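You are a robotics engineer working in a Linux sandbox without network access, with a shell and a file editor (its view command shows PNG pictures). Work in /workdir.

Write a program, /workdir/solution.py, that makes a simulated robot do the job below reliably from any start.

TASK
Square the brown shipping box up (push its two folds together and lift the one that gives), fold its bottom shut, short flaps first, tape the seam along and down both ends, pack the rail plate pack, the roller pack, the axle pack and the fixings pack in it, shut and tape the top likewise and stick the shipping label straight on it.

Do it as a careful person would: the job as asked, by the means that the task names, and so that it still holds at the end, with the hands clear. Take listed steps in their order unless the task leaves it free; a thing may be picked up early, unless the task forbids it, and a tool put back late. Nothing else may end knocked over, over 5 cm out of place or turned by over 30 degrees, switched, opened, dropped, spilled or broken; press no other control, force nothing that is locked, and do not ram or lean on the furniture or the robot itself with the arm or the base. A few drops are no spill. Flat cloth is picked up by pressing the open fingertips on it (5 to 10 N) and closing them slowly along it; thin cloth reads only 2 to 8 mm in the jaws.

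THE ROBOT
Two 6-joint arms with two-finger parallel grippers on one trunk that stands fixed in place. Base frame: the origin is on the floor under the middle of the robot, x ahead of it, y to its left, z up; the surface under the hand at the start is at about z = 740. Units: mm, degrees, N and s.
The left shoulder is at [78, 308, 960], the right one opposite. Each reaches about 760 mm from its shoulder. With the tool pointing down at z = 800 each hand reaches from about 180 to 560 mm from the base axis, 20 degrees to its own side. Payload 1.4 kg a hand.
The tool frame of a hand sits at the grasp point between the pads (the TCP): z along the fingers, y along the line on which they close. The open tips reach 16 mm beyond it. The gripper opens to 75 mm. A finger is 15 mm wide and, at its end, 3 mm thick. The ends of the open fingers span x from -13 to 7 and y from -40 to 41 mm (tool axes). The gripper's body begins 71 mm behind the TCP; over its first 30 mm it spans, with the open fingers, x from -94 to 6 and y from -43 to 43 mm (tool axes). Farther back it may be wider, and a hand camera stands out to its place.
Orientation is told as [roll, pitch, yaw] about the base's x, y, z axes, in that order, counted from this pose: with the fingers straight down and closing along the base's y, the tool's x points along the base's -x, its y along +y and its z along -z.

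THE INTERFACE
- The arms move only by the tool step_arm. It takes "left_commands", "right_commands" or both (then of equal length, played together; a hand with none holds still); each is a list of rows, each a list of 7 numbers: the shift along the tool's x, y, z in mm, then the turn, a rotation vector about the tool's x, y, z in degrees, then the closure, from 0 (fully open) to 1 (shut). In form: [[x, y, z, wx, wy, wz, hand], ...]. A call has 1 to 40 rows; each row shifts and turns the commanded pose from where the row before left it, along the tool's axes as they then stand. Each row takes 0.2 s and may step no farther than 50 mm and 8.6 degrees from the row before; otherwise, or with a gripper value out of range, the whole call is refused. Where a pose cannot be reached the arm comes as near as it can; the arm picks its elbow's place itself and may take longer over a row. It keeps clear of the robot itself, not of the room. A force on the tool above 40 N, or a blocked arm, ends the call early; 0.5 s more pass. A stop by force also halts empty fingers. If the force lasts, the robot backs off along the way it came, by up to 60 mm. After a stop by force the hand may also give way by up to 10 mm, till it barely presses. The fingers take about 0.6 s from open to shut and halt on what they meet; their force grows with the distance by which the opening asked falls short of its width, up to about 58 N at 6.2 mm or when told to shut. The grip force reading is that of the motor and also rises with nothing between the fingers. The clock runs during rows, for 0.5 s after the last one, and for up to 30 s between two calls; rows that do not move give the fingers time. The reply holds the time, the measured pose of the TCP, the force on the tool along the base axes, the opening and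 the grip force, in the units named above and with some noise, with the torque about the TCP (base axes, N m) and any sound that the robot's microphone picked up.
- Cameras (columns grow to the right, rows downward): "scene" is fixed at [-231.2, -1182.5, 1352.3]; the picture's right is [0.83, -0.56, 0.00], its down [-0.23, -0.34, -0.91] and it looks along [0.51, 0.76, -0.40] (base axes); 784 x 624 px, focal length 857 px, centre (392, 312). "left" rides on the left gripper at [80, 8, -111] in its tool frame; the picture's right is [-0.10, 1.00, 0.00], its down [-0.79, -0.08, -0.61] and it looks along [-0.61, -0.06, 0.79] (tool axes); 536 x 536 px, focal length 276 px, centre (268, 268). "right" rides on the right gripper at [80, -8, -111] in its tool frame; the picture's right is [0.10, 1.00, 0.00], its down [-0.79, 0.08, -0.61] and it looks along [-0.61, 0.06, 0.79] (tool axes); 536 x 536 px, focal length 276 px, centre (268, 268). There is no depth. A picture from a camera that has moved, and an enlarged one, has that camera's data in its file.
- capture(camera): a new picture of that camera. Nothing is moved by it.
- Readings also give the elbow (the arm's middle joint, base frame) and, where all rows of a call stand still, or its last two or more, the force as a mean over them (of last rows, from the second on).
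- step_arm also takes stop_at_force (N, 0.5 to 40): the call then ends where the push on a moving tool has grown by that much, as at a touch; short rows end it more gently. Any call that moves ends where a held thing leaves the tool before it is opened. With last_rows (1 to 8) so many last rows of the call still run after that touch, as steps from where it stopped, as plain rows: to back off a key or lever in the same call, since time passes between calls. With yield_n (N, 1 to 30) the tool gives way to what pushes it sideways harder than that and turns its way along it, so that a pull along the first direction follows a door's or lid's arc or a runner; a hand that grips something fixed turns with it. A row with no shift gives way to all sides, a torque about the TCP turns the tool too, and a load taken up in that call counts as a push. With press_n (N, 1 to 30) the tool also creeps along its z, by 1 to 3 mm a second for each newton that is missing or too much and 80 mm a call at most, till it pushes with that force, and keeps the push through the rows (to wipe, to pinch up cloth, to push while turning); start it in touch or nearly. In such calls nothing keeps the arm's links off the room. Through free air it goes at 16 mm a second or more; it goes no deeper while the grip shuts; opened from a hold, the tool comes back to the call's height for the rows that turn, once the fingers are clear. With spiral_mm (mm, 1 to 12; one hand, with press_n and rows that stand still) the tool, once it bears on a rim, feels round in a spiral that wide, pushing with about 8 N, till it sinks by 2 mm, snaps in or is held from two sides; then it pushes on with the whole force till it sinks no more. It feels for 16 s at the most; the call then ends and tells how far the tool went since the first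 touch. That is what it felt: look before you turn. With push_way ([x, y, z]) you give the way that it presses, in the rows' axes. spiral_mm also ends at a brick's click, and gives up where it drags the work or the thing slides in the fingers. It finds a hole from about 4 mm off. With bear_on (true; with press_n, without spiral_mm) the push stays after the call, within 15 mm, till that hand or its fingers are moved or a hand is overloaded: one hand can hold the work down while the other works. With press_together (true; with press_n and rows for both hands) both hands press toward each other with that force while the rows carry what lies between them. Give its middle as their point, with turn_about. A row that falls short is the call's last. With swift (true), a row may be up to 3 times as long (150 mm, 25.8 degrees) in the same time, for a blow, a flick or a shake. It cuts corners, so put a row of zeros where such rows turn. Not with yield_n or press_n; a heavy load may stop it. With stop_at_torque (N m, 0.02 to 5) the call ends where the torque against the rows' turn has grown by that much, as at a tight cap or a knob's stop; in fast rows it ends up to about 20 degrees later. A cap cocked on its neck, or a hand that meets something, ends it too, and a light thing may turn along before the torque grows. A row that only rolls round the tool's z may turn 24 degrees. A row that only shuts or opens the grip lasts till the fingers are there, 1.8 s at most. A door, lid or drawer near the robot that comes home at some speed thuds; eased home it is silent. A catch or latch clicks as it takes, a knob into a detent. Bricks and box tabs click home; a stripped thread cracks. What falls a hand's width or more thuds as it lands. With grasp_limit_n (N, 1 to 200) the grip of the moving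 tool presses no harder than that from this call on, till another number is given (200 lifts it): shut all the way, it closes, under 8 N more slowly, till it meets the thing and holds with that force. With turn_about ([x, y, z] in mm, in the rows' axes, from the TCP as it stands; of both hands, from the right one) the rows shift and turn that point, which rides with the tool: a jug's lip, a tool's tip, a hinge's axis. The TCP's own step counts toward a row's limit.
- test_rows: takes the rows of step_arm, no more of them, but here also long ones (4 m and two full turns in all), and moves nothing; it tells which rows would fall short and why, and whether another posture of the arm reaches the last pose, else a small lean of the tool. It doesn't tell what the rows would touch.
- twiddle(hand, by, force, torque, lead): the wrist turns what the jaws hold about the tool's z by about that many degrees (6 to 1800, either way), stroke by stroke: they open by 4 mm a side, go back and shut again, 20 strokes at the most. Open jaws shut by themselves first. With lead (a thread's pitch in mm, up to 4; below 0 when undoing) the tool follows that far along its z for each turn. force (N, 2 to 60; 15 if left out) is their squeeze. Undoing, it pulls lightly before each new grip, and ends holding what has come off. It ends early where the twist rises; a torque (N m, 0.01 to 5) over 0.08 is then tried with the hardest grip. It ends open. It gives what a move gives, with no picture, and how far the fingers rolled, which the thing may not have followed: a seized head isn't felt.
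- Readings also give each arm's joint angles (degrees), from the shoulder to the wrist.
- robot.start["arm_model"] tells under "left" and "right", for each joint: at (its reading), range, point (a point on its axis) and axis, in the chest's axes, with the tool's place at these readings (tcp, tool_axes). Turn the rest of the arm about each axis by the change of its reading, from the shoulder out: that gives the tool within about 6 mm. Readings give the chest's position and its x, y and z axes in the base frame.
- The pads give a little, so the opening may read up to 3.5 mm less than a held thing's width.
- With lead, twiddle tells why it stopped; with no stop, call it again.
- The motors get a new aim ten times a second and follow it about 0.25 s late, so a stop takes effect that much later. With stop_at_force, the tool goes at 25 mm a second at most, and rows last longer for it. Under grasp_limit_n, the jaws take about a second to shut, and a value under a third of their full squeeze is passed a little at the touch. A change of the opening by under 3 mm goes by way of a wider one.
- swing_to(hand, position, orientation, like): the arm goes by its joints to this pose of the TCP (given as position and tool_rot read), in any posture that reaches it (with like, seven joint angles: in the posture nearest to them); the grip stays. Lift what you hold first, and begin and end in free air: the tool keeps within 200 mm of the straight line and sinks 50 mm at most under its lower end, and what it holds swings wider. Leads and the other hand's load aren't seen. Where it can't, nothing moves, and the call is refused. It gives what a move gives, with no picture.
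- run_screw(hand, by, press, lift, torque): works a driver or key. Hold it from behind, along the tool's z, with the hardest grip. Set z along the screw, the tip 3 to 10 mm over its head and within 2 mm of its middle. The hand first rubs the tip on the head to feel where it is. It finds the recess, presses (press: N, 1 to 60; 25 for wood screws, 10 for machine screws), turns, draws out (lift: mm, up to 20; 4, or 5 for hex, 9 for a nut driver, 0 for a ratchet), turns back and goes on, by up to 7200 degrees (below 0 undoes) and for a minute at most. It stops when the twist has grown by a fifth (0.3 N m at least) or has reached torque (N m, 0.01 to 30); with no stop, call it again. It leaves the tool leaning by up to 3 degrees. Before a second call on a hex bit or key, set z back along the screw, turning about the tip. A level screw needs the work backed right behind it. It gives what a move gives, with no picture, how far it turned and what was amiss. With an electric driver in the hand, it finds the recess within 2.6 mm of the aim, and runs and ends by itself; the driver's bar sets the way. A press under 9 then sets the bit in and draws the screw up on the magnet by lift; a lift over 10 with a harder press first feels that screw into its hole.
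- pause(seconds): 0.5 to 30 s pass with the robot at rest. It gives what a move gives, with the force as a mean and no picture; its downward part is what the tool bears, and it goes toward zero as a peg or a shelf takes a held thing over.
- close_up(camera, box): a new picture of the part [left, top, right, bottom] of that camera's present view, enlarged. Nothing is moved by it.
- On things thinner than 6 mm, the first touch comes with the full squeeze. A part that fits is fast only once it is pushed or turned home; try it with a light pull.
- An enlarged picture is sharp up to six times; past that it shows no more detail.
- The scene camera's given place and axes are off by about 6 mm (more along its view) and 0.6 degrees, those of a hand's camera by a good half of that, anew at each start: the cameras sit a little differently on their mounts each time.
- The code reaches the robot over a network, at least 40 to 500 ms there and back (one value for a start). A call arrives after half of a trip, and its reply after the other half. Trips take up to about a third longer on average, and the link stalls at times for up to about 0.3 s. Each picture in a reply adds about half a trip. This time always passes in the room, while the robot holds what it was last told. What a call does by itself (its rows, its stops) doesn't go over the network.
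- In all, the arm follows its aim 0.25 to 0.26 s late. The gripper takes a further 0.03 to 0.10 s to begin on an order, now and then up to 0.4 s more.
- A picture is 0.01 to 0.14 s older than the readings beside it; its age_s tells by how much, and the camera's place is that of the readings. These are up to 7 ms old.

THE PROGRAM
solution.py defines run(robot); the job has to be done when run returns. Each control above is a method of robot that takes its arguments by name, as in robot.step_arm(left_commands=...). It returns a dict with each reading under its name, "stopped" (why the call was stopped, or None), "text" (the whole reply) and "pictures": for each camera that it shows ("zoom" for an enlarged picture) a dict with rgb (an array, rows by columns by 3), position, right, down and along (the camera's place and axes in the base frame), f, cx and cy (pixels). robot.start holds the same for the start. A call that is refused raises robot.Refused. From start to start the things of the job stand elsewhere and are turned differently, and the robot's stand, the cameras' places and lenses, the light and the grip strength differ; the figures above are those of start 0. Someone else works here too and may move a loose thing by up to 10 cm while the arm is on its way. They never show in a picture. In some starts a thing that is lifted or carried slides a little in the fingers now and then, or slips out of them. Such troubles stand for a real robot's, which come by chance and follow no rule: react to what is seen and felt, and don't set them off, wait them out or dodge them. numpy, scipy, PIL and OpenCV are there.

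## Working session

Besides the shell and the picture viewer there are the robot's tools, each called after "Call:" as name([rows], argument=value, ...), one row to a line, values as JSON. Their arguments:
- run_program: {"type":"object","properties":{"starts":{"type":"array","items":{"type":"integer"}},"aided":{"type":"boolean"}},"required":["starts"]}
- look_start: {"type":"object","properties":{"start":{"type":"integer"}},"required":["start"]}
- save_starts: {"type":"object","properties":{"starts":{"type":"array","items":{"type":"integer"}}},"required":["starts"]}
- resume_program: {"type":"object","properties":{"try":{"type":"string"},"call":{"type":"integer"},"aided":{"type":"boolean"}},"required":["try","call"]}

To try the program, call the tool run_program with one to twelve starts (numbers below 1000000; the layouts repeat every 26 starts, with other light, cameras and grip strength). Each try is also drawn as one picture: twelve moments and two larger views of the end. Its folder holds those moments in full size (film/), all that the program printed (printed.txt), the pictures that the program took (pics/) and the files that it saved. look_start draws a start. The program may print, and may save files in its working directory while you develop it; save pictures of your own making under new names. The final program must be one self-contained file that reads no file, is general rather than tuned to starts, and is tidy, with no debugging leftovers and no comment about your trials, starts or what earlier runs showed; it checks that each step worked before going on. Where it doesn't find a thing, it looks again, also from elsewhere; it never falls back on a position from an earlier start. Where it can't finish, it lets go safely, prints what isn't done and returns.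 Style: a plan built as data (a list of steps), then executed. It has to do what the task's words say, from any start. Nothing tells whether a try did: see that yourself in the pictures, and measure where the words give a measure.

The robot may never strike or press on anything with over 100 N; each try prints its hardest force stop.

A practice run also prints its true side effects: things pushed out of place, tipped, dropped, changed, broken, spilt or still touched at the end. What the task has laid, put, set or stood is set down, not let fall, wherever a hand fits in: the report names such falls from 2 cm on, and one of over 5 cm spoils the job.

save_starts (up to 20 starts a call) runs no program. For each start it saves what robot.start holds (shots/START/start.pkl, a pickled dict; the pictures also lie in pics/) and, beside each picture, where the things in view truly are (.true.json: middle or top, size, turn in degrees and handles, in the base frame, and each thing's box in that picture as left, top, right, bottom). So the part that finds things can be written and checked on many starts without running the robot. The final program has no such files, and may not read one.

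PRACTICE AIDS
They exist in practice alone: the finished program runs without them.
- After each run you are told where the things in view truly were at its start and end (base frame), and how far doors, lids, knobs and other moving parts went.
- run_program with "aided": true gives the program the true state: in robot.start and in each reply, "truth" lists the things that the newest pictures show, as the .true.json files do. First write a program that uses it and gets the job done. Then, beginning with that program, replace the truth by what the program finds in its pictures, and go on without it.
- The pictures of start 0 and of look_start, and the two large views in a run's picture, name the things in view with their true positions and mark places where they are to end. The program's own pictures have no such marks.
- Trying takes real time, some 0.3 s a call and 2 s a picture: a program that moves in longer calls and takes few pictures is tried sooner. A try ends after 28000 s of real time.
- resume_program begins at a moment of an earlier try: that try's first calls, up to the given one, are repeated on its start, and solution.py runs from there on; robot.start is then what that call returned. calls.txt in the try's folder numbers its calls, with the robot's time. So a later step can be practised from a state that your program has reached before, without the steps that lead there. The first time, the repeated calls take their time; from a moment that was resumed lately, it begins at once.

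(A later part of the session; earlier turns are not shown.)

```bash
cd /workdir && cat src/e_sight.py src/f_eyes.py
```

```text
# ---------------------------------------------------------------- pictures

# A colour: its hue and how far that may stray, its least and most saturation, and the mix of red, green and blue that brings it out.
COLOURS = {"card": (34, 9, 0.25, 0.68, (1, 0, -1)), "rail plate": (222, 14, 0.33, 1, (-1, 0, 1)), "roller": (22, 6, 0.45, 1, (1, 0, -1)),
           "axle": (134, 22, 0.24, 1, (-1.4, 2, -0.6)), "fixings": (47, 7, 0.45, 1, (0.5, 0.5, -1)), "gun": (2, 11, 0.4, 1, (1, -1, 0)),
           "tape": (31, 9, 0.52, 1, (1, 0, -1)), "white": (0, 999, -1, 0.22, (0, 0, 0.6))}
CUBE = np.array([(x, y, z) for x in (-1, 1) for y in (-1, 1) for z in (-1, 1)], float)
MAP_STEP = 4.0
MAP_X, MAP_Y = np.meshgrid(np.arange(120, 984, MAP_STEP), np.arange(-840, 600, MAP_STEP))


def corners(blocks):
    return [apply(frame, CUBE * half) for frame, half in blocks]


def camera_axes(right, down, along):
    u, _, v = np.linalg.svd(np.column_stack([right, down, along]))
    return u @ v


class Picture:
    """A picture with true colours, the arm that took it, its camera's given and true pose, and the balls of the arms as they stood."""

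    def __init__(self, data, cast, arm, balls):
        self.raw, self.arm, self.balls = data["rgb"], arm, balls
        self.given = self.camera = pose(data["position"], camera_axes(data["right"], data["down"], data["along"]))
        self.focal, self.centre, self.size = data["f"], vec(data["cx"], data["cy"]) - 0.5, vec(*self.raw.shape[1::-1])
        self.balance(cast)

    def balance(self, cast):
        self.rgb, self.masks = self.raw / np.float32(cast), {}
        self.hsv = cv2.cvtColor(cv2.GaussianBlur(self.rgb, (0, 0), 0.8), cv2.COLOR_RGB2HSV)

    def project(self, points):
        local = apply(inverse(self.camera), points)
        return local[..., :2] / np.maximum(local[..., 2:], 1) * self.focal + self.centre, local[..., 2]

    def sees(self, points, blocks=()):
        """Which points lie in the picture and are hidden neither by the robot nor by blocks."""
        pixels, depth = self.project(points)
        seen = (depth > 20) & np.all((pixels > 3) & (pixels < self.size - 4), axis=1)
        eye = self.camera[:3, 3]
        rays, balls = points - eye, self.balls[np.linalg.norm(self.balls[:, :3] - eye, axis=1) > 65]
        centres, lengths = balls[:, :3] - eye, np.sum(rays ** 2, axis=1)[:, None]
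        dots = rays @ centres.T
        shares = np.clip(dots / lengths, 0, 1)
        seen &= np.all(np.sum(centres ** 2, axis=1) - 2 * shares * dots + shares ** 2 * lengths > (balls[:, 3] + 7) ** 2, axis=1)
        for frame, half in [*blocks, *STAND_BLOCKS]:
            start, way = apply(inverse(frame), eye), rays @ frame[:3, :3] + 1e-9
            near, far = np.sort([(-half - start) / way, (half - start) / way], axis=0)
            seen &= np.maximum(near.max(axis=1), 0) > np.minimum(far.min(axis=1), 1)
        return seen

    def colours(self, points, blocks=()):
        """The colours at those of some points that it shows."""
        return sample(self.rgb, self.project(points)[0])[self.sees(points, blocks)]

    def mask(self, colour):
        if colour not in self.masks:
            hue, stray, least, most, _ = COLOURS[colour]
            hues, saturation, value = cv2.split(self.hsv)
            fits = (np.abs(wrap(hues - hue)) < stray) & (saturation > least) & (saturation <= most)
            self.masks[colour] = (fits & (value > (70 if colour == "white" else 22))).astype(np.float32)
        return self.masks[colour]

    def filled(self, colour):
        """The patches of a colour with whatever they enclose."""
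        mask = self.mask(colour).astype(np.uint8)
        for patch in cv2.findContours(mask, cv2.RETR_EXTERNAL, cv2.CHAIN_APPROX_SIMPLE)[0]:
            cv2.fillConvexPoly(mask, cv2.convexHull(patch), 1)
        return mask.astype(np.float32)


def sample(image, pixels):
    grid = np.clip(pixels, -9, 9999).astype(np.float32).reshape(len(pixels), -1, 2)
    return cv2.remap(image, grid, None, cv2.INTER_LINEAR, borderMode=cv2.BORDER_REPLICATE).reshape(pixels.shape[:-1] + image.shape[2:])


def top_view(pictures, layer, height, blocks=()):
    """The mean of what the pictures show on a level above the table, as a map; not a number where none shows anything."""
    points = np.dstack([MAP_X, MAP_Y, np.full(MAP_X.shape, TABLE + height)])
    sparse, total, count = points[1::3, 1::3], 0.0, 0.0
    for picture in pictures:
        seen = np.kron(picture.sees(sparse.reshape(-1, 3), blocks).reshape(sparse.shape[:2]), np.ones((3, 3)))
        rays = points - picture.camera[:3, 3]
        weight = seen * np.maximum(-rays[..., 2], 0) ** 2 / np.sum(rays ** 2, axis=2)
        total, count = total + weight * sample(layer(picture), picture.project(points)[0]), count + weight
    return total / np.where(count > 0.01, count, np.nan)


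def match(view, inside, outside, yaws, allowed=True):
    """The frame on the table where a map is highest within each of some rectangles and lowest in others round them."""
    half = int(np.max(np.abs(outside)) * 1.42 / MAP_STEP) + 1
    x, y = np.meshgrid(*[np.arange(-half, half + 1) * MAP_STEP] * 2)
    layers, best = np.dstack([np.nan_to_num(view), np.isfinite(view)]).astype(np.float32), (-1.0, np.eye(4))

    def mean(area):
        total, seen = cv2.split(cv2.filter2D(layers, -1, np.float32(area / area.sum()), borderType=cv2.BORDER_CONSTANT))
        return total / np.where(seen > 0.4, seen, np.nan), seen

    for yaw in yaws:
        u, v = x * cos(yaw) + y * sin(yaw), y * cos(yaw) - x * sin(yaw)
        within, around = (np.array([(u > a) & (v > b) & (u < c) & (v < d) for a, b, c, d in areas]) for areas in (inside, outside))
        high, seen = np.min([mean(area) for area in within], axis=0)
        contrast = np.nan_to_num(high - mean(around.any(axis=0) & ~within.any(axis=0))[0]) * (1 + seen) * allowed
        at = np.unravel_index(np.argmax(contrast), contrast.shape)
        if contrast[at] > best[0]:
            best = contrast[at], flat_pose(MAP_X[at], MAP_Y[at], TABLE, yaw)
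    return best[1]


class Outline:
    """Points along the outline of some convex solids in a picture, and the edges of a colour found near them."""

    def __init__(self, picture, colour, solids, reach, blocks, lone):
        self.picture = picture
        pixels, depth = picture.project(np.vstack(solids))
        cover, marks, first = np.zeros(picture.rgb.shape[:2], np.uint8), [], 0
        for solid in solids if depth.min() > 20 else []:
            ring = first + cv2.convexHull(np.float32(pixels[first:first + len(solid)]), returnPoints=False).ravel()
            cv2.fillConvexPoly(cover, np.int32(np.round(pixels[ring])), 1)
            for a, b in zip(ring, np.roll(ring, -1)):
                count = round(norm(solid[a - first] - solid[b - first]) / 8)
                marks += [(a, b, (k + 0.5) / count) for k in range(count)]
            first += len(solid)
        marks = np.reshape(marks, (-1, 3))
        self.ends, self.shares = marks[:, :2].astype(int), marks[:, 2:]
        self.normals = (pixels[self.ends[:, 1]] - pixels[self.ends[:, 0]])[:, ::-1] * (1, -1)
        self.normals /= np.linalg.norm(self.normals, axis=1)[:, None] + 1e-9
        points = self.points(solids)
        self.edges, depth = picture.project(points)
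        self.scale, self.expected = depth / picture.focal, 0
        if len(marks):
            self.keep(picture.sees(points, blocks) & (sample(cover, self.edges + 2.5 * self.normals) == 0))
            self.expected = len(self.edges)
        if self.expected:
            self.seek(colour, reach, lone)

    def points(self, solids):
        ends = np.vstack(solids)[self.ends]
        return ends[:, 0] + self.shares * (ends[:, 1] - ends[:, 0])

    def keep(self, which):
        self.ends, self.shares, self.normals, self.edges, self.scale = (
            values[which] for values in (self.ends, self.shares, self.normals, self.edges, self.scale))

    def seek(self, colour, reach, lone):
        """Moves each point across the outline to where the colour falls off; lone tells that it does not go on beyond."""
        reaches = np.maximum(reach / self.scale, 2.5)[:, None]
        steps = np.arange(-int(min(reaches.max(), 120)) - 4, int(min(reaches.max(), 120)) + 4.1, 0.5)
        lines, aside = self.edges[:, None] + steps[:, None] * self.normals[:, None], (self.normals[:, ::-1] * (1, -1))[:, None]
        rgb, mask = (np.mean([sample(image, lines + k * aside) for k in (-2, -1, 0, 1, 2)], axis=0)
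                     for image in (self.picture.rgb, self.picture.mask(colour)))
        key = rgb @ COLOURS[colour][4]
        fall = sum(np.roll(key, k, axis=1) - np.roll(key, -k, axis=1) for k in (1, 2)) / 2
        merit = fall * np.roll(mask, 5, axis=1) * (1 - 0.75 * lone * np.roll(mask, -6, axis=1)) * np.clip(2 - 2 * (steps / reaches) ** 2, 0, 1)
        best = np.argmax(merit, axis=1)[:, None]
        peak = np.take_along_axis(fall, best, axis=1)
        weights = np.maximum(fall - 0.5 * peak, 0) * (np.abs(steps - steps[best]) < 2.1) + 1e-9
        self.edges = self.edges + self.normals * (weights @ steps / weights.sum(axis=1))[:, None]
        self.keep((peak[:, 0] > 6) & (merit.max(axis=1) > 2.5))

    def misfit(self, solids):
        return np.sum((self.picture.project(self.points(solids))[0] - self.edges) * self.normals, axis=1) * self.scale


def fit(pictures, colour, shape, guess, spread, reaches, blocks=(), lone=True):
    """Adjusts the numbers that make a shape till its outline lies on the edges of its colour.

    Gives the numbers, the share of the outline that is borne out, and how unsure each number is."""
    guess, spread = np.array(guess, float), np.array(spread, float)
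    change = np.zeros(len(guess))

    def misfits(change):
        solids = shape(guess + change * spread)
        return np.concatenate([[]] + [outline.misfit(solids) for outline in outlines])

    for reach in reaches:
        outlines = [Outline(picture, colour, shape(guess + change * spread), reach, blocks, lone) for picture in pictures]
        grain = np.maximum(np.concatenate([[]] + [outline.scale for outline in outlines]), 1)
        off, step = misfits(change), np.zeros(len(guess))
        slopes = np.column_stack([(misfits(change + 0.01 * axis) - off) * 100 for axis in np.eye(len(guess))])
        for _ in range(8):
            weights = 1 / (1 + ((off + slopes @ step) / np.maximum(reach / 4, grain)) ** 2) / (4 * grain ** 2 + reach ** 2 / 4)
            firmness = (slopes.T * weights) @ slopes + np.eye(len(guess))
            step = -np.linalg.solve(firmness, (slopes.T * weights) @ off + change)
        change += step
    borne = np.sum(np.abs(misfits(change)) < 1.5 + grain) / max(12, sum(outline.expected for outline in outlines))
    return guess + change * spread, borne, spread * np.sqrt(np.diag(np.linalg.inv(firmness)))


# ---------------------------------------------------------------- the cameras

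ARM_ERRORS = (0.5, 0.5, 0.5, 3, 3, 3, 10, 5, 4, 0.4, 0.5, 0.01, 2.5, 2.5, 5, 0.35, 0.35, 0.25)  # their usual sizes
MOUNTS = {name: pose((80.3, -8.1 * side, -110.5), camera_axes((0.098 * side, 0.995, 0), (-0.787, 0.077 * side, -0.612), (-0.609, 0.06 * side, 0.791)))
          for name, side in (("left", -1), ("right", 1))}
CAMERA_ERRORS = (6, 6, 12, 0.6, 0.6, 0.6)
CARD_COLOUR = (160, 133, 97)


def camera_name(arm):
    return arm.side if arm else "scene"


def colour_cast(rgb):
    smooth = cv2.GaussianBlur(rgb.astype(np.float32), (0, 0), 1)
    grey = smooth.mean(axis=2)
    pale = (smooth.min(axis=2) > 0.68 * smooth.max(axis=2)) & (grey > 70) & (smooth.max(axis=2) < 250)
    return np.median(smooth[pale] / grey[pale][:, None], axis=0)


class Eyes:
    """Takes pictures and knows from where."""

    def __init__(self, rig):
        self.rig, self.first = rig, rig.robot.start["pictures"]
        self.casts = {name: colour_cast(data["rgb"]) for name, data in self.first.items()}
        self.errors = np.zeros(6)

    def locate(self, picture):
        """Sets where a picture was truly taken from."""
        arm = picture.arm
        if arm is None:
            picture.camera = picture.given @ small_pose(self.errors)
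        else:
            tool = arm.against_load(arm.true_pose(picture.given @ inverse(MOUNTS[arm.side])), -FLEX)
            picture.camera = tool @ MOUNTS[arm.side] @ small_pose(arm.errors[12:])
        return picture

    def picture(self, data, arm):
        balls = np.vstack([each.shape(self.rig.at(each))[0][:ARM_COUNT] for each in self.rig.arms])
        return self.locate(Picture(data, self.casts[camera_name(arm)], arm, balls))

    def shoot(self, arm=None, window=None):
        """A picture by an arm's camera or the fixed one, or of a window in its view."""
        robot, name = self.rig.robot, camera_name(arm)
        reply = robot.capture(camera=name) if window is None else robot.close_up(camera=name, box=[int(edge) for edge in window])
        return self.picture(next(iter(reply["pictures"].values())), arm)

    def look(self, points, margin=40.0, cameras=None):
        """Enlarged pictures by all the cameras that have some points in view."""
        pictures = []
        for arm in cameras or (None, *self.rig.arms):
            view = self.picture(self.first[camera_name(arm)], arm)
            if arm:
                view.camera = self.rig.at(arm) @ MOUNTS[arm.side]
            pixels, depth = view.project(points)
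            if view.sees(points).mean() > 0.2 and depth.min() > 25:
                low, high = np.maximum(pixels.min(axis=0), 0), np.minimum(pixels.max(axis=0), view.size)
                half = view.size / 2 * max(0.25, *((high - low + 2 * margin * view.focal / depth.mean()) / view.size))
                middle = np.clip((low + high) / 2, half, view.size - half)
                pictures.append(self.shoot(arm, (*(middle - half), *(middle + half)) if half[0] < 0.4 * view.size[0] else None))
        return pictures


def flat_shape(numbers):
    """The panels of the flat box's upper layer."""
    frame, out = flat_pose(*numbers[:2], TABLE, numbers[2]), HALF_DEPTH + FLAP
    panels = [(-120.7, 50, -48, 48), (50, 290, -48, 48), (-117, 47, -out, out), (53, 286.3, -out, out)]
    return apply(frame, [[(u, v, ramp(u, (-120, 50), (7, 13.5))) for u in panel[:2] for v in panel[2:]] for panel in panels])


def place_of(frame):
    return vec(*frame[:2, 3], heading(frame[:3, 0]))


def spot_flat(pictures):
    view = top_view(pictures, lambda picture: picture.mask("card"), 11)
    return match(view, [(-120, -135, 290, 135)], [(-160, -175, 330, 175)], range(-150, -29, 4))


def calibrate(eyes, pictures):
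    """Finds the errors of the arms and cameras, and the flat box, from many pictures of it."""

    def shape(numbers):
        for arm, errors in zip(eyes.rig.arms, (numbers[3:21], numbers[21:39])):
            arm.set_errors(errors)
        eyes.errors = numbers[39:]
        for picture in pictures:
            eyes.locate(picture)
        return flat_shape(numbers)

    guess = (*place_of(spot_flat(pictures)), *USUAL_ERRORS, *USUAL_ERRORS, *np.zeros(6))
    spread = (30, 30, 6, *ARM_ERRORS, *ARM_ERRORS, *CAMERA_ERRORS)
    numbers, borne, _ = fit(pictures, "card", shape, guess, spread, (70, 50, 35, 24, 14, 8, 5, 3, 3), lone=False)
    if borne < 0.7:
        return None
    flat = flat_pose(*numbers[:2], TABLE, numbers[2])
    card = apply(flat, [(u, v, 11) for u in range(-100, 280, 20) for v in range(-120, 121, 20)])
    for name in eyes.casts:
        own = [picture for picture in pictures if camera_name(picture.arm) == name]
        colours = np.vstack([picture.colours(card) for picture in own])
        if len(colours) > 20:
            eyes.casts[name] *= np.median(colours, axis=0) / CARD_COLOUR
        for picture in own:
            picture.balance(eyes.casts[name])
    return flat
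```

```bash
cd /workdir && cat src/g_find.py src/h_look.py src/z_plan.py
```

```text
# ---------------------------------------------------------------- finding the things

RING = np.array([(cos(angle), sin(angle), 0) for angle in range(0, 360, 15)])
GUN_RED = [vec(-103, 62, 25) + 36.2 * RING, vec(-226, 36, 0) + CUBE * (64, 9.5, 15.5)]  # its hub and its handle
SHADOWS = block(np.eye(4), (0, -1500, TABLE - 8), (1500, 1500, TABLE + 8))  # so near the table the box's outline is not to be trusted


def fit_on_table(pictures, colour, solids, guesses, blocks, reaches=(14, 7, 4, 3), least=0.45):
    """Shifts and turns frames on their level till the solids in them fit the pictures.

    Gives the best, with a liking for upright ones, or None if none fits."""
    best = None
    for guess in (guess for guess in guesses if guess is not None):

        def placed(numbers, frame=guess):
            return pose(frame[:3, 3] + (*numbers[:2], 0), turn(EZ, numbers[2]) @ frame[:3, :3])

        liking = 0.8 + 0.2 * guess[2, 2]
        if least > 0.86 * liking:
            break
        numbers, borne, unsure = fit(pictures, colour, lambda numbers: [apply(placed(numbers), solid) for solid in solids],
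                                     (0, 0, 0), (15, 15, 15), reaches, blocks)
        if borne * liking > least and max(unsure) < 4:
            best, least = placed(numbers), borne * liking
    return best


def find_in_hand(picture, colour, solids, grip):
    """The tool's pose in the frame of what it holds, which may have slid or swung between the pads; None if that is not there."""
    tool = picture.camera @ inverse(MOUNTS[picture.arm.side] @ small_pose(picture.arm.errors[12:]))

    def shape(six):
        return [apply(tool @ small_pose(six) @ inverse(grip), solid) for solid in solids]

    fits = [fit([picture], colour, shape, (0, 0, 0, 0, swing, 0), (8, 1, 4, 1, 10, 1), (16, 8, 4, 3)) for swing in (0, -25, 25)]
    six, borne, _ = max(fits, key=lambda found: found[1] - abs(found[0][4]) / 300)
    return grip @ inverse(small_pose(six)) if borne > 0.45 else None


def find_flat(pictures, blocks, last):
    return fit_on_table(pictures, "card", flat_shape((0, 0, 0)) - TABLE * EZ, (last, spot_flat(pictures)), blocks, least=0.65)


def find_pack(pictures, name, blocks, last, area):
    """Finds a pack that lies flat or on its side."""

    def guesses():
        yield last
        for roll in (0, 90):
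            half = np.abs(turn(EX, roll) @ PACKS[name]) / 2
            view = np.fmin(*(top_view(pictures, lambda picture: picture.filled(name), share * half[2], blocks) for share in (0.3, 1.7)))
            frame = match(view, [(*-half[:2], *half[:2])], [(*-half[:2] - 20, *half[:2] + 20)], range(0, 180, 10), area)
            yield from (frame @ pose(half[2] * EZ, turn(EZ, yaw) @ turn(EX, roll)) for yaw in (0, 35, -35, 70, -70))

    return fit_on_table(pictures, name, [CUBE * PACKS[name] / 2], guesses(), blocks, (20, 12, 6, 4, 3))


def find_gun(pictures, blocks, last, area):
    view = top_view(pictures, lambda picture: picture.mask("gun"), 48, blocks)
    frame = match(view, [(49, -2, 103, 52), (-110, -12, 18, 12)], [(20, -30, 132, 78), (-130, -40, 30, 40)], range(-180, 180, 8), area)
    return fit_on_table(pictures, "gun", GUN_RED, (last, frame @ pose((180, -36, GUN_HEIGHT))), blocks, (20, 12, 6, 4, 3))


def fit_box(pictures, box, blocks):
    """The box, with its skew and half-open flaps, that fits the pictures near a guess, and the share of its outline that they bear out."""
    ajar = [name for name, angle in box.upper.items() if 5 < angle < 85]

    def state(numbers):
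        return Box(flat_pose(*numbers[:2], TABLE, numbers[2]), box.turns, {**box.upper, **dict(zip(ajar, numbers[4:]))}, box.lower, numbers[3])

    numbers, borne, unsure = fit(pictures, "card", lambda numbers: corners(state(numbers).blocks()),
                                 (*place_of(box.frame), box.skew, *(box.upper[name] for name in ajar)),
                                 (30, 30, 10, 1 if box.turns else 8, *[10] * len(ajar)), (50, 32, 20, 10, 5, 3), [*blocks, SHADOWS])
    return state(numbers), borne * (max(unsure[:3]) < 4)


def find_box(pictures, guesses, blocks):
    """Tries some guesses where they are, then wherever the pictures show most card."""
    flats, guesses = [guess for guess in guesses if guess.skew > 85], [guess for guess in guesses if guess.skew <= 85]
    box, borne = max([(None, 0)] + [fit_box(pictures, guess, blocks) for guess in guesses], key=lambda found: found[1])
    base = find_flat(pictures, blocks, flats[0].base) if flats and borne < 0.7 else None
    if base is not None:
        return tube(base, 0)
    for guess in guesses if borne < 0.7 else ():
        half, yaw = np.abs(apply(inverse(guess.frame), np.vstack(corners(guess.blocks())))).max(axis=0)[:2], place_of(guess.frame)[2]
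        view = np.minimum(*(top_view(pictures, lambda picture: picture.mask("card"), share * guess.height, blocks) for share in (0.2, 1.8)))
        frame = match(view, [(*-half, *half)], [(*-half - 30, *half + 30)], yaw + np.arange(-40, 41, 8))
        box, borne = max((box, borne), fit_box(pictures, guess.moved(frame), blocks), key=lambda found: found[1])
    return box if borne > 0.55 else None


def brightness(picture):
    return np.log(picture.hsv[..., 2] + 10)


def find_feeder(pictures):
    """Finds the white label on the dark feeder."""
    frame = match(top_view(pictures, brightness, LABEL_HEIGHT), [(*-LABEL / 2, *LABEL / 2)], [(-30, -58, 82, 58)], range(-72, 73, 6))
    return fit_on_table(pictures, "white", [CUBE[::2] * (*LABEL / 2, 0) + LABEL_HEIGHT * EZ], [frame], (), (8, 5, 3, 3))


def bare_table(picture):
    """Where a picture has the table's cool grey."""
    smooth = cv2.GaussianBlur(picture.rgb, (0, 0), 1.5)
    tint = (smooth[..., 2] - smooth[..., 0]) / (smooth.mean(axis=2) + 10)
    return np.float32((tint > 0.025) & (tint < 0.2) & (smooth[..., 1] > 85))


def find_board(table, flat):
    """Finds the foot of the instruction board, behind the box."""
    behind = (MAP_X > flat[0, 3] + 140) & (np.abs(MAP_Y - apply(flat, HALF_WIDTH * EX)[1]) < 200)
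    return match(-table, [(0, -210, 50, 210)], [(-24, -210, 0, 210)], range(-30, 31, 3), behind)


def find_table_edges(table):
    """The table's front and left edge."""
    bare = np.nan_to_num(table) > 0.6
    front = MAP_X[0][np.argmax(bare.mean(axis=0) > 0.25)]
    return front, MAP_Y[::-1, 0][np.argmax(bare[::-1, (MAP_X[0] > front) & (MAP_X[0] < front + 300)].mean(axis=1) > 0.6)]


# ---------------------------------------------------------------- looking

# Joint angles. Those of the survey differ enough to show up the errors of all joints; the lookouts are high above everything.
SURVEY = {"left": [(-30, 42, 52, 76, -39, 103), (-65, 25, 109, 19, 28, 95), (-26, 28, 129, -53, -37, 83),
                   (-49, -20, 148, -15, 14, 22), (-32, 25, 136, -57, -67, -65), (-52, 47, 55, 58, -10, -72)],
          "right": [(-28, 41, 74, 80, 28, -53), (-69, -7, 147, -1, 65, -95), (-33, 26, 113, 53, 58, 98),
                    (43, -16, 97, 79, -29, 102), (56, -6, 147, 9, -51, 89), (51, 30, 97, 71, -46, -94)]}
LOOKOUTS = {"left": [(-8, 0, 75, 84, 0, 0), (-35, -10, 80, 76, 0, 0), (5, 12, 70, 70, -40, 60)],
            "right": [(-25, 0, 75, 84, 0, 0), (15, -10, 80, 76, 0, 0), (-50, 25, 70, 55, 45, -60)]}
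# Where things may stand before they have been seen.
UNSEEN = STAND_BLOCKS + [block(np.eye(4), (130, -1500, 0), (1500, 1500, 830)), block(np.eye(4), (615, -1500, 0), (1500, 1500, 1020)),
                         block(np.eye(4), (-500, 560, 0), (1500, 1500, 2000))]


def lookout(arm, number=0):
    return arm.tool(LOOKOUTS[arm.side][number] + arm.errors[:6])


def views(job, first, roam=True):
    """Some pictures, then ever more new ones: from where the cameras are and, if the hands may roam, from the lookouts."""
    yield first
    yield [job.eyes.shoot(arm) for arm in (None, *job.rig.arms)]
    pictures = []
    for number in range(len(LOOKOUTS["left"]) * roam):
        for arm in job.rig.arms:
            job.rig.travel(arm, lookout(arm, number), UNSEEN if job.scene.feeder is None else job.scene.blocks(arm.load.name))
        pictures += [job.eyes.shoot(arm) for arm in (None, *job.rig.arms)]
        yield pictures


def seek(job, name, first, finder, roam=True):
    for pictures in views(job, first, roam):
        found = finder(pictures)
        if found is not None:
            return found
    raise Trouble("the %s is not to be seen" % name)


def close_look(job, blocks):
    return job.eyes.look(np.vstack([speckle(each) for each in blocks])[:, :3])


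def see_pack(job, name, pictures=None, roam=True):
    scene = job.scene
    last = scene.packs.get(name, np.eye(4))
    found = seek(job, name + " pack", pictures or close_look(job, [(last, PACKS[name] / 2)]),
                 lambda pictures: find_pack(pictures, name, scene.blocks(name, "table", "label"), last, scene.on_table(MAP_X, MAP_Y)), roam)
    scene.packs[name] = pose(found[:3, 3], turn(EZ, 180 * (found[:3, 0] @ last[:3, 0] < 0)) @ found[:3, :3])
    return scene.packs[name]


def see_gun(job, pictures=None, roam=True):
    scene = job.scene
    scene.gun = seek(job, "tape gun", pictures or job.eyes.look(apply(scene.gun, np.vstack(GUN_RED))),
                     lambda pictures: find_gun(pictures, scene.blocks("gun", "table"), scene.gun, scene.on_table(MAP_X, MAP_Y)), roam)
    return scene.gun


def see_box(job, pictures=None, roam=True):
    scene = job.scene
    scene.box = seek(job, "box", pictures or close_look(job, scene.box.blocks()),
                     lambda pictures: find_box(pictures, (scene.box, *scene.doubts), scene.blocks("box", "table")), roam)
    scene.doubts = []
    return scene.box


def expect_box(job):
    """Makes sure that the box still is as it was."""
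    last, box = job.scene.box, see_box(job, roam=False)
    if strayed(last.frame, box.frame, 12, 5):
        raise Trouble("the box is no longer where it was")
    box.frame = blend(box.frame, last.frame, 0.3)
    return box


def survey(job):
    """Looks at the table from many sides, which tells the errors of the arms and cameras and where everything is."""
    rig, eyes, scene = job.rig, job.eyes, job.scene
    for arm in rig.arms:
        rig.travel(arm, lookout(arm), UNSEEN, 0)
    pictures = [eyes.shoot()]
    for arm in rig.arms:
        for joints in SURVEY[arm.side] + LOOKOUTS[arm.side][:1]:
            rig.travel(arm, arm.tool(vec(*joints)), UNSEEN)
            pictures.append(eyes.shoot(arm))
    pictures.append(eyes.shoot())
    flat = calibrate(eyes, pictures)
    rig.aim = {arm: arm.true_pose(command) for arm, command in rig.command.items()}
    if flat is None:
        raise Trouble("the flat box is not to be seen")
    table = top_view(pictures, bare_table, 0)
    scene.box, scene.board, (scene.front_edge, scene.left_edge) = tube(flat, 0), find_board(table, flat), find_table_edges(table)
    scene.feeder = seek(job, "label", pictures, find_feeder)
    see_gun(job, pictures)
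    for name in PACKS:
        see_pack(job, name, pictures)
    scene.gun_home = scene.gun


# ---------------------------------------------------------------- the plan

def put_gun_back(job):
    """Slides the gun to where it lay, or as near to that as the hand reaches."""
    scene = job.scene
    inward, middle = unit(level(ARM_BASE["right"] - scene.gun_home[:3, 3])), pose((-130, 48, 0))
    changes = sorted(itertools.product((0, 10, 20, 30), range(-20, 21, 5)), key=lambda change: norm(vec(*change) * (1, 2)))
    places = (shifted(scene.gun_home, shift * inward) @ middle @ pose(rot=turn(EZ, angle)) @ inverse(middle) for shift, angle in changes)
    goal = next((place for place in places if sliding_grip(job, scene.gun, place)[1] > 2), scene.gun_home)
    if strayed(scene.gun, goal, 20, 8):
        slide_gun(job, goal)
    if strayed(scene.gun @ middle, scene.gun_home @ middle, 45, 26):
        raise Trouble("the tape gun is not back in its place")


def hands_clear(job):
    for arm in job.rig.arms:
        job.rig.travel(arm, lookout(arm), UNSEEN if job.scene.feeder is None else job.scene.blocks())


def let_go(job):
    """Stops pressing, sets down what the hands hold and takes them clear."""
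    rig, scene = job.rig, job.scene
    rig.move({arm: rig.at(arm) for arm in rig.arms}, rest=2)
    for arm in rig.arms:
        if arm.load.weight and rig.width(arm) < 12:
            arm.load = Load()
        if arm.load.name == "gun":
            lay_gun_down(job)
        elif arm.load.name in scene.packs:
            rig.travel(arm, shifted(scene.packs[arm.load.name] @ arm.load.grip, HOVER * EZ), scene.blocks(arm.load.name))
            release_pack(job, arm, scene.packs[arm.load.name])
        elif rig.squeeze[arm]:
            arm.load = Load()
            rig.jaws(arm, min(75, rig.width(arm) + 25))
    hands_clear(job)


def look_again(job):
    scene = job.scene
    if scene.gun_home is not None:
        pictures = [job.eyes.shoot(arm) for arm in (None, *job.rig.arms)]
        see_box(job, pictures)
        job.manages(see_gun, pictures)
        for name in list(scene.packs):
            seen = job.manages(see_pack, name, pictures)
            if scene.box.turns == 3 and (not seen or np.all(np.abs(inverse(scene.box.frame) @ scene.packs[name])[:2, 3] < (HALF_LENGTH, HALF_WIDTH))):
                del scene.packs[name]  # it is looked for in the box later


def closing(end):
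    return [("fold the %s's short flaps" % end, fold_short_flaps), ("turn the box for shutting its %s" % end, set_box_askew),
            ("fold the %s's long flaps" % end, fold_long_flaps), ("tape the %s" % end, tape_seam)]


def packing(name):
    return [("put the %s pack in" % name, put_in_box, name), ("see that the %s pack lies right" % name, centre_in_box, name)]


PLAN = [("find the things", survey),
        ("move the packs out of the way", clear_work_place),
        ("square the box up", square_box),
        ("stand the box bottom up", turn_box, 1),
        *closing("bottom"),
        ("turn the box over", turn_box, 3),
        *[step for name in STACKS for step in packing(name)],
        *closing("top"),
        ("stick the label on", stick_label),
        ("see that the label is straight", check_label),
        ("put the tape gun back", put_gun_back),
        ("take the hands clear", hands_clear)]
ATTEMPTS = 4


class Job:
    def __init__(self, robot):
        self.rig, self.scene = Rig(robot), Scene()
        self.eyes = Eyes(self.rig)

    def manages(self, action, *arguments):
        try:
            action(self, *arguments)
        except (Trouble, self.rig.robot.Refused) as trouble:
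            print("Trouble:", trouble)
            return False
        return True

    def gets_through(self, action, *arguments):
        """Tries a step several times, letting go and looking again in between."""
        for _ in range(ATTEMPTS):
            if self.manages(action, *arguments):
                return True
            if not (self.manages(let_go) or self.manages(let_go)) or not self.manages(look_again):
                break
        return False


def run(robot):
    job = Job(robot)
    for number, (_, *step) in enumerate(PLAN):
        if not job.gets_through(*step):
            print("Not done:", "; ".join(text for text, *_ in PLAN[number:]))
            return
    print("The box is packed, taped and labelled.")
```

```bash
cd /workdir && cat src/j_packs.py src/k_square.py
```

```text
# ---------------------------------------------------------------- the packs
# They wait on the left, clear of the work, and go into the middle of the box in two stacks, which leaves the short flaps room to bend.

STACKS = {"rail plate": (27, None), "roller": (-27, None), "axle": (-27, "roller"), "fixings": (27, "rail plate")}
WAITING_LINE, HOVER = 150.0, 52.0
DEPTHS = (1, 0.8, 0.6, 0.3, 0.15)


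def pack_grip(name, flip, tilt, shift=0.0, lean=0.0):
    """The tool's pose, in a pack's frame, when it holds the pack across its width."""
    tips = (shift, 0, 8 + 26 * abs(sin(lean)) - PACKS[name][2] / 2)
    return pose(rot=turn(EZ, 180 * flip)) @ tip_at(tips, turn(EX, lean) @ turn(EY, -tilt) @ TOOL_DOWN)


def pack_load(name, grip):
    length, _, height = PACKS[name]
    return Load(name, grip, 1.2, balls=[(x * (length - height) / 2, y, 0, height / 2) for x in (-1, -0.5, 0, 0.5, 1) for y in (-8, 8)])


def pick_cases(scene, name, tool):
    return [(shifted(tool, up * EZ), scene.blocks(name)) for up in (0, HOVER)]


def any_grip(job, name):
    """An arm and a grip with which a pack can be taken where it lies, and the room that they have."""
    frame, found = job.scene.packs[name], []
    for arm in job.rig.arms:
        for flip in (0, 1):
            numbers, room = best_posture(arm, lambda *numbers: pick_cases(job.scene, name, frame @ pack_grip(name, flip, *numbers)),
                                         [(-15, 8, 48), (-8, 0, 8), (-12, 0, 12)], PACKS[name][1] + 20, tries=40)
            found.append((arm, pack_grip(name, flip, *numbers), room))
    return max(found, key=lambda way: way[2] + 25 * (way[0] is job.rig.left))


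def take_pack(job, name, arm, grip):
    rig, scene = job.rig, job.scene
    last, width = scene.packs[name], PACKS[name][1]
    rig.travel(arm, shifted(last @ grip, HOVER * EZ), scene.blocks(), width + 24)
    if strayed(last, see_pack(job, name, roam=False), 15, 12):
        raise Trouble("the %s pack is no longer where it was" % name)
    tool = scene.packs[name] @ grip
    arm.opening = max(width + vec(24, 18, 12), key=lambda opening: min(5, clearances(arm.shape(tool, opening)[0][:12], scene.blocks(name, "table")).min()))
    rig.move({arm: shifted(tool, 32 * EZ)}, rest=1)
    rig.move({arm: rig.settle(arm, shifted(tool, 32 * EZ)) @ tool}, rest=1)
    if abs(rig.grip(arm, 45) + 2 - width) > 6:
        raise Trouble("the fingers have missed the %s pack" % name)
    along, _, up = (inverse(scene.packs[name]) @ rig.at(arm))[:3, 3]
    arm.load = pack_load(name, pose((along, grip[1, 3], up), tool_axes(grip[:3, 2] * (1, 0, 1), EY * grip[1, 1])))
    rig.move({arm: shifted(tool, HOVER * EZ)}, rest=1)


def check_pack_in_hand(job, arm):
    name = arm.load.name
    grip = find_in_hand(job.eyes.shoot(arm), name, [CUBE * PACKS[name] / 2], arm.load.grip)
    if grip is None:
        raise Trouble("the %s pack has slipped" % name)
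    arm.load = pack_load(name, grip)


def release_pack(job, arm, place):
    """Sets the pack down at a place just under it."""
    rig, width = job.rig, PACKS[arm.load.name][1]
    tool = place @ arm.load.grip
    rig.move({arm: shifted(tool, 10 * EZ)}, rest=1)
    tool = rig.settle(arm, shifted(tool, 10 * EZ)) @ tool
    rig.move({arm: shifted(tool, -2 * EZ)}, speed=60, rest=1)
    arm.load = Load()
    rig.move({arm: tool})
    rig.jaws(arm, width + 11)


def lay_flat(job, name):
    """Tips a pack over if it has come to lie on its side."""
    rig, scene = job.rig, job.scene
    last, (_, high, wide) = scene.packs[name], PACKS[name]
    if abs(last[2, 2]) > 0.5:
        return

    def tipping(angle, back, flip, way, tilt, lean):
        edge = flat_pose(*last[:2, 3], TABLE + angle / 20, heading(last[:3, 0]) + 180 * flip) @ pose(way * wide / 2 * EY, turn(EX, -way * angle))
        return edge @ tip_at((0, -way * wide / 2, high - 18), turn(EX, way * lean) @ turn(EY, -tilt) @ TOOL_DOWN) @ pose(-back * EZ)

    def plan(arm, *manner):
        posture, room = best_posture(arm, lambda *posture: [(tipping(*stage, *manner, *posture), scene.blocks(name)) for stage in itertools.product((48, 0), (0, HOVER))],
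                                     [(-15, 8, 45), (0, 0, 8)], wide + 20, tries=40)
        return room, arm, (*manner, *posture)

    room, arm, manner = max((plan(*each) for each in itertools.product(rig.arms, (0, 1), (1, -1))), key=lambda found: found[0])
    if room < -4:
        raise Trouble("no hand can tip the %s pack over" % name)
    rig.travel(arm, tipping(0, HOVER, *manner), scene.blocks(), wide + 24)
    if strayed(last, see_pack(job, name, roam=False), 8, 8):
        raise Trouble("the %s pack is no longer where it was" % name)
    rig.move({arm: tipping(0, 0, *manner)}, rest=1)
    rig.grip(arm, 20)
    rig.move({arm: [tipping(angle, 0, *manner) for angle in (16, 32, 48)]}, rest=1)
    rig.jaws(arm, wide + 20)
    rig.move({arm: tipping(48, HOVER, *manner)}, speed=40, rest=1)
    if abs(see_pack(job, name)[2, 2]) < 0.5:
        raise Trouble("the %s pack still lies on its side" % name)


def waiting_place(job, name, arm, grip):
    """The free place farthest from the work where an arm can put a pack, and the left one can take it again."""
    scene, left = job.scene, job.rig.left

    def needs(frame, half):
        fingers = [(x, side * (half[1] + 12), 0, 9) for x in (-14, 0, 14) for side in (-1, 1)]
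        return moved_balls(frame, np.vstack([speckle((np.eye(4), half * (1, 1, 0))) + (0, 0, 0, 7), fingers]))

    half, blocks, places = PACKS[name] / 2, scene.blocks(name, "table"), []
    others = np.vstack([(0, 0, 0, 0)] + [needs(frame, PACKS[other] / 2) for other, frame in scene.packs.items() if other != name])
    for x, y, skew in itertools.product(range(240, 600, 14), range(0, int(scene.left_edge) - 25, 14), (0, -20, 20, -45, 45)):
        out = vec(x, y) - ARM_BASE["left"][:2]
        place = flat_pose(x, y, TABLE + half[2], heading(out) + skew)
        outline = apply(place, CUBE * half)
        if norm(out) > 265 and outline[:, 0].min() > scene.front_edge + 12 and outline[:, 1].max() < min(scene.left_edge - 14, 400):
            places.append((min(outline[:, 1].min(), WAITING_LINE + 15) + 0.08 * y - 0.08 * abs(norm(out) - 330) - 0.2 * abs(skew), place))
    for _, place in sorted(places, key=lambda pair: -pair[0]):
        if min(clearances(others, [(place, half)]).min(), clearances(needs(place, half), blocks).min()) > 2:
            for turned in (place, place @ pose(rot=turn(EZ, 180))):
                if min(posture_room(each, pick_cases(scene, name, tool), 70) for each, tool in ((arm, turned @ grip), (left, place @ pack_grip(name, 0, 14)))) > 6:
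                    return turned
    raise Trouble("there is no free place for the %s pack" % name)


def set_pack_aside(job, name):
    rig, scene = job.rig, job.scene
    lay_flat(job, name)
    arm, grip, room = any_grip(job, name)
    if room < -4:
        raise Trouble("no hand can take the %s pack" % name)
    place = waiting_place(job, name, arm, grip)
    take_pack(job, name, arm, grip)
    rig.travel(arm, shifted(place @ arm.load.grip, HOVER * EZ), scene.blocks(name))
    scene.packs[name] = place
    check_pack_in_hand(job, arm)
    release_pack(job, arm, place)
    rig.move({arm: shifted(rig.aim[arm], HOVER * EZ)}, rest=1)
    see_pack(job, name)


def clear_work_place(job):
    """Moves the packs that lie where the box and the hands will have to go."""
    scene = job.scene
    for _ in range(2 * len(PACKS)):
        names = [name for name in PACKS if name in scene.packs and apply(scene.packs[name], CUBE * PACKS[name] / 2)[:, 1].min() < WAITING_LINE - 12]
        if not names:
            return
        set_pack_aside(job, next((name for name in names if any_grip(job, name)[2] > 4), names[0]))


def place_in_box(box, name):
    across, under = STACKS[name]
    return box.frame @ pose((0, across, 2 * CARD + PACKS[name][2] / 2 + (PACKS[under][2] if under else 0)))


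def plan_lowering(job, name):
    """The grip with which the left hand can reach a pack's place in the box, and the pack's poses on its way there from above (1)."""
    scene, blocks = job.scene, job.scene.blocks(name)

    def lowering(share, lean, lean_x, lean_y):
        place, high = place_in_box(scene.box, name), ramp(share, (0.3, 1), (0, 1))
        rise = TABLE + scene.box.top + FLAP + 28 + PACKS[name][2] / 2 - place[2, 3]
        return place @ pose((0, STACKS[name][0] * ramp(share, (0.2, 0.6), (0, -0.6)), share * rise), from_rotvec((lean + high * (lean_y - lean), high * lean_x, 0)))

    def cases(tilt, shift, *leans):
        return [(lowering(share, *leans) @ pack_grip(name, 0, tilt, shift), blocks) for share in (0, 1, 0.3, 0.65)]

    tilt, shift, *leans = choose(job.rig.left, cases, [(0, 10, 18), (-5, 3, 16), (-10, 0, 10), (-25, 0, 10), (-10, 0, 25)], PACKS[name][1] + 12)
    return pack_grip(name, 0, tilt, shift), lambda share: lowering(share, *leans)


def leave_in_box(job, lowering):
    rig, left = job.rig, job.rig.left
    name, grip = left.load.name, left.load.grip
    release_pack(job, left, lowering(0))
    job.scene.packs.pop(name, None)
    rig.move({left: [lowering(share) @ grip for share in DEPTHS[::-1]]}, speed=150, rest=1)


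def put_in_box(job, name):
    rig, scene, left = job.rig, job.scene, job.rig.left
    if name not in scene.packs:
        return
    lay_flat(job, name)
    grip, lowering = plan_lowering(job, name)

    def room(frame):
        return posture_room(left, pick_cases(scene, name, frame @ grip), PACKS[name][1] + 20)

    def best_way_round():
        return max((scene.packs[name] @ pose(rot=turn(EZ, angle)) for angle in (0, 180)), key=room)

    if room(best_way_round()) < 2:
        set_pack_aside(job, name)
    scene.packs[name] = best_way_round()
    rig.travel(rig.right, lookout(rig.right, 1), scene.blocks())
    take_pack(job, name, left, grip)
    rig.travel(left, lowering(1) @ left.load.grip, scene.blocks(name))
    check_pack_in_hand(job, left)
    expect_box(job)
    rig.move({left: [lowering(share) @ left.load.grip for share in DEPTHS]})
    leave_in_box(job, lowering)


def centre_in_box(job, name):
    """Looks for a pack in the box, and shifts it if it is in the way of a short flap."""
    rig, scene, left = job.rig, job.scene, job.rig.left
    grip, lowering = plan_lowering(job, name)
    if strayed(rig.aim[left], lowering(1) @ grip, 30, 15):
        rig.travel(left, lowering(1) @ grip, scene.blocks(), PACKS[name][1] + 11)
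    for _ in range(3):
        picture = job.eyes.shoot(left)
        place = place_in_box(see_box(job, [picture], roam=False), name)
        found = fit_on_table([picture], name, [CUBE * PACKS[name] / 2], [place], scene.blocks("table"), (20, 12, 6, 4, 3), least=0.3)
        if found is None or strayed(place, found, 25, 10):
            floor = apply(scene.box.frame, [(u, v, 25) for u in range(-116, 117, 4) for v in range(-80, 81, 4)])
            if sample(picture.mask(name), picture.project(floor)[0]).sum() < 20:
                raise Trouble("the %s pack is not in the box" % name)
            return
        if abs((inverse(place) @ found)[0, 3]) < (3 if STACKS[name][1] else 5):
            return
        rig.move({left: [lowering(share) @ grip for share in (*DEPTHS, 0)]}, rest=1)
        rig.grip(left, 45)
        left.load = pack_load(name, shifted(grip, ((inverse(found) @ rig.at(left))[0, 3] - grip[0, 3]) * EX))
        leave_in_box(job, lowering)


# ---------------------------------------------------------------- squaring the box up

TIP_CORNERS = np.array([(x, y, 0) for x in (-7, 7) for y in (-3, 3)], float)
WEDGE = vec(-45, 0, -23)  # the hollow of the fingers' sloping edge
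UPRIGHT, OVERBENT = 97, 135


def touching(point, normal, axes):
    """The pose in which the shut fingertips touch a surface at a point."""
    return tip_at(point + normal * np.max(TIP_CORNERS @ axes.T @ -normal), axes)


def rising_fold(angle):
    """Where the right fold is, in the flat box's frame, when the short walls stand at an angle."""
    return vec(HALF_LENGTH + 2 * HALF_WIDTH * cos(angle) + CARD * sin(angle), 0, CARD + (2 * HALF_WIDTH + 2) * sin(angle))


def backing_pose(flat, angle, away, up, lean_y, roll):
    """The left fingertips stand on the table behind the left fold, and lean back as the wall rises."""
    axes = pointing(ramp(angle, (25, 70), (30, 45)), lean_y, roll)
    return flat @ touching(vec(FLAT_ENDS[0] - 5 - away, 0, up), EZ, axes)


def lifting_pose(flat, angle, hook, away, up, lean_x, lean_y, late_x, late_y):
    """The right fingers carry the fold on their flat side (hook 0), roll round (1) and take it in their hollow (2).

    Also tells with which of their points they touch it."""
    rolled, depth = min(hook, 1), ramp(angle, (20, 60), (CARD, 24))
    axes = pointing(lean_x + rolled * (late_x - lean_x), lean_y + rolled * (late_y - lean_y), 90 * rolled)
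    beside = vec(-1 - 28 * sin(90 * rolled), (2 + 0.3 * depth) * cos(90 * rolled), TIP[2] - depth)
    contact = beside + (hook - rolled) * (WEDGE - beside)
    return flat @ tip_at(rising_fold(angle) + (away, 0, up + (1 - rolled) * 7 * abs(sin(lean_y))), axes, contact), contact


def plan_squaring(job, start):
    """How the hands are to lean, how far from the middle of the folds they take hold,
    and where the box must be shoved so that it clears the other things when it leans over."""
    left, right = job.rig.arms
    blocks, flat, things = job.scene.blocks("box"), job.scene.box.base, job.scene.blocks("box", "table")
    for shove in range(0, 121, 15):
        shoved = flat @ pose(shove * EX)
        if all(clearances(speckle(panel), things).min() > 10 for angle in (UPRIGHT, 115, OVERBENT) for panel in tube(shoved, angle).blocks()[:3]):
            break
    for aside in (0, -16, -32):
        backs, lifts = ([((frame @ pose(aside * EY), angle, *stage, 0), blocks + tube(frame, angle).blocks()) for frame, angle, *stage in stages] for stages in (
            [(flat, UPRIGHT, 0), (flat, start, 15), (shoved, UPRIGHT, 0)],
            [(flat, start, 0, 14), (flat, 55, 0, 0), (flat, UPRIGHT, 0, 0), (flat, UPRIGHT, 2, 0), (shoved, OVERBENT, 2, 0), (shoved, 85, 2, 15)]))
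        backing, left_room = best_posture(left, lambda *lean: [(backing_pose(*stage, *lean), near) for stage, near in backs], [(-10, 10, 35), (-8, 0, 8)])
        lifting, right_room = best_posture(right, lambda *lean: [(right.unwound(lifting_pose(*stage, *lean)[0]), near) for stage, near in lifts],
                                           [(-4, 0, 4), (-10, 12, 35), (-22, 0, 15), (-15, 0, 15)])
        yield min(left_room, right_room), backing, lifting, pose(aside * EY), shoved
        if min(left_room, right_room) > 6:
            return


def square_box(job):
    """Pushes the two folds together, lifts the right one, and holds the walls past square until their creases have set."""
    rig, scene = job.rig, job.scene
    left, right = rig.arms
    clear_work_place(job)
    flat, start = scene.box.base, min(88 - scene.box.skew, 85)
    room, back_lean, lift_lean, aside, shoved = max(plan_squaring(job, start), key=lambda plan: plan[0])
    if room < -8:
        raise Trouble("there is no room to square the box up")

    def backing(angle, away=0, up=0):
        return backing_pose(flat @ aside, angle, away, up, *back_lean)

    def lifting(angle, hook=0, push=0, down=0, away=0, up=0):
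        tool, contact = lifting_pose(flat @ aside, angle, hook, away - ramp(push, (10, 20), (0, 20)), up, *lift_lean)
        return right.pressing(right.unwound(tool), -push * flat[:3, 0] - down * EZ, contact)

    def squeeze(*stages):
        rig.move({left: [left.pressing(backing(angle), 0.8 * push * flat[:3, 0] - ramp(push, (3, 12), (3, 8)) * EZ)
                         for angle, _, push, _ in stages], right: [lifting(*stage) for stage in stages]}, speed=80, spin=40, rest=1)

    def raise_to(angles):
        squeeze(*[(angle, 0, ramp(angle, (8, 15, 30, 50, 70), (20, 16, 10, 6.5, 4.5)), 0) for angle in angles if angle > start])
        if abs((rig.tip(right) - apply(lifting(angles[-1]), TIP)) @ flat[:3, 0]) > 22:
            raise Trouble("the fold has not risen with the fingers")

    rig.travel(left, backing(start, 15 + start / 3, 50), scene.blocks(), 0)
    rig.travel(right, lifting(start, away=14, up=60), scene.blocks(), 0)
    expect_box(job)
    scene.doubts = [tube(flat, angle) for angle in (0, 20, 45, 70, 90)]
    rig.move({left: [backing(start, 12, 4), backing(start, 0, 2)], right: [lifting(start, away=14), lifting(start, away=6, up=-1)]}, speed=60)
    if start < 8:
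        squeeze((0, 0, 0, 1), (0, 0, 12, 1.5), (8, 0, 16, 0), (8, 0, 20, 0))
    if start < 45:
        raise_to(range(10, 51, 5))
    raise_to((*range(55, 95, 5), UPRIGHT))
    squeeze(*[(UPRIGHT, hook, 4, 0) for hook in (0.25, 0.5, 0.75, 1)])
    right.opening = 55
    squeeze((UPRIGHT, 1, 4, 0), (UPRIGHT, 2, 4, 2))
    if gap(flat, shoved)[0]:
        rig.move({left: left.pressing(backing(UPRIGHT, 2, 10), 4 * shoved[:3, 0])})
        flat = shoved
        rig.move({left: left.pressing(backing(UPRIGHT, 2, 10), 5 * shoved[:3, 0]), right: lifting(UPRIGHT, 2, 4, 2)}, speed=60)
    scene.box = tube(flat, 88)
    rig.move({right: lifting(UPRIGHT + 3, 2, 3, 7)}, rest=1)
    rig.move({left: [backing(UPRIGHT, 2, 5), backing(UPRIGHT, 35, 35)]})
    rig.travel(left, lookout(left), scene.blocks("box") + tube(flat, UPRIGHT + 8).blocks())
    rig.move({right: [lifting(angle, 2, ramp(angle, (100, OVERBENT), (3, 1.5)), 6.5) for angle in range(100, OVERBENT + 1, 5)]}, speed=60, rest=1)
    rig.wait(20)
    rig.move({right: [lifting(angle, 2) for angle in range(OVERBENT, 84, -5)] + [lifting(80, 2, away=15), lifting(80, 2, away=30, up=50)]}, speed=80, rest=1)
    if abs(see_box(job).skew) > 8:
        raise Trouble("the box does not stay square")
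```

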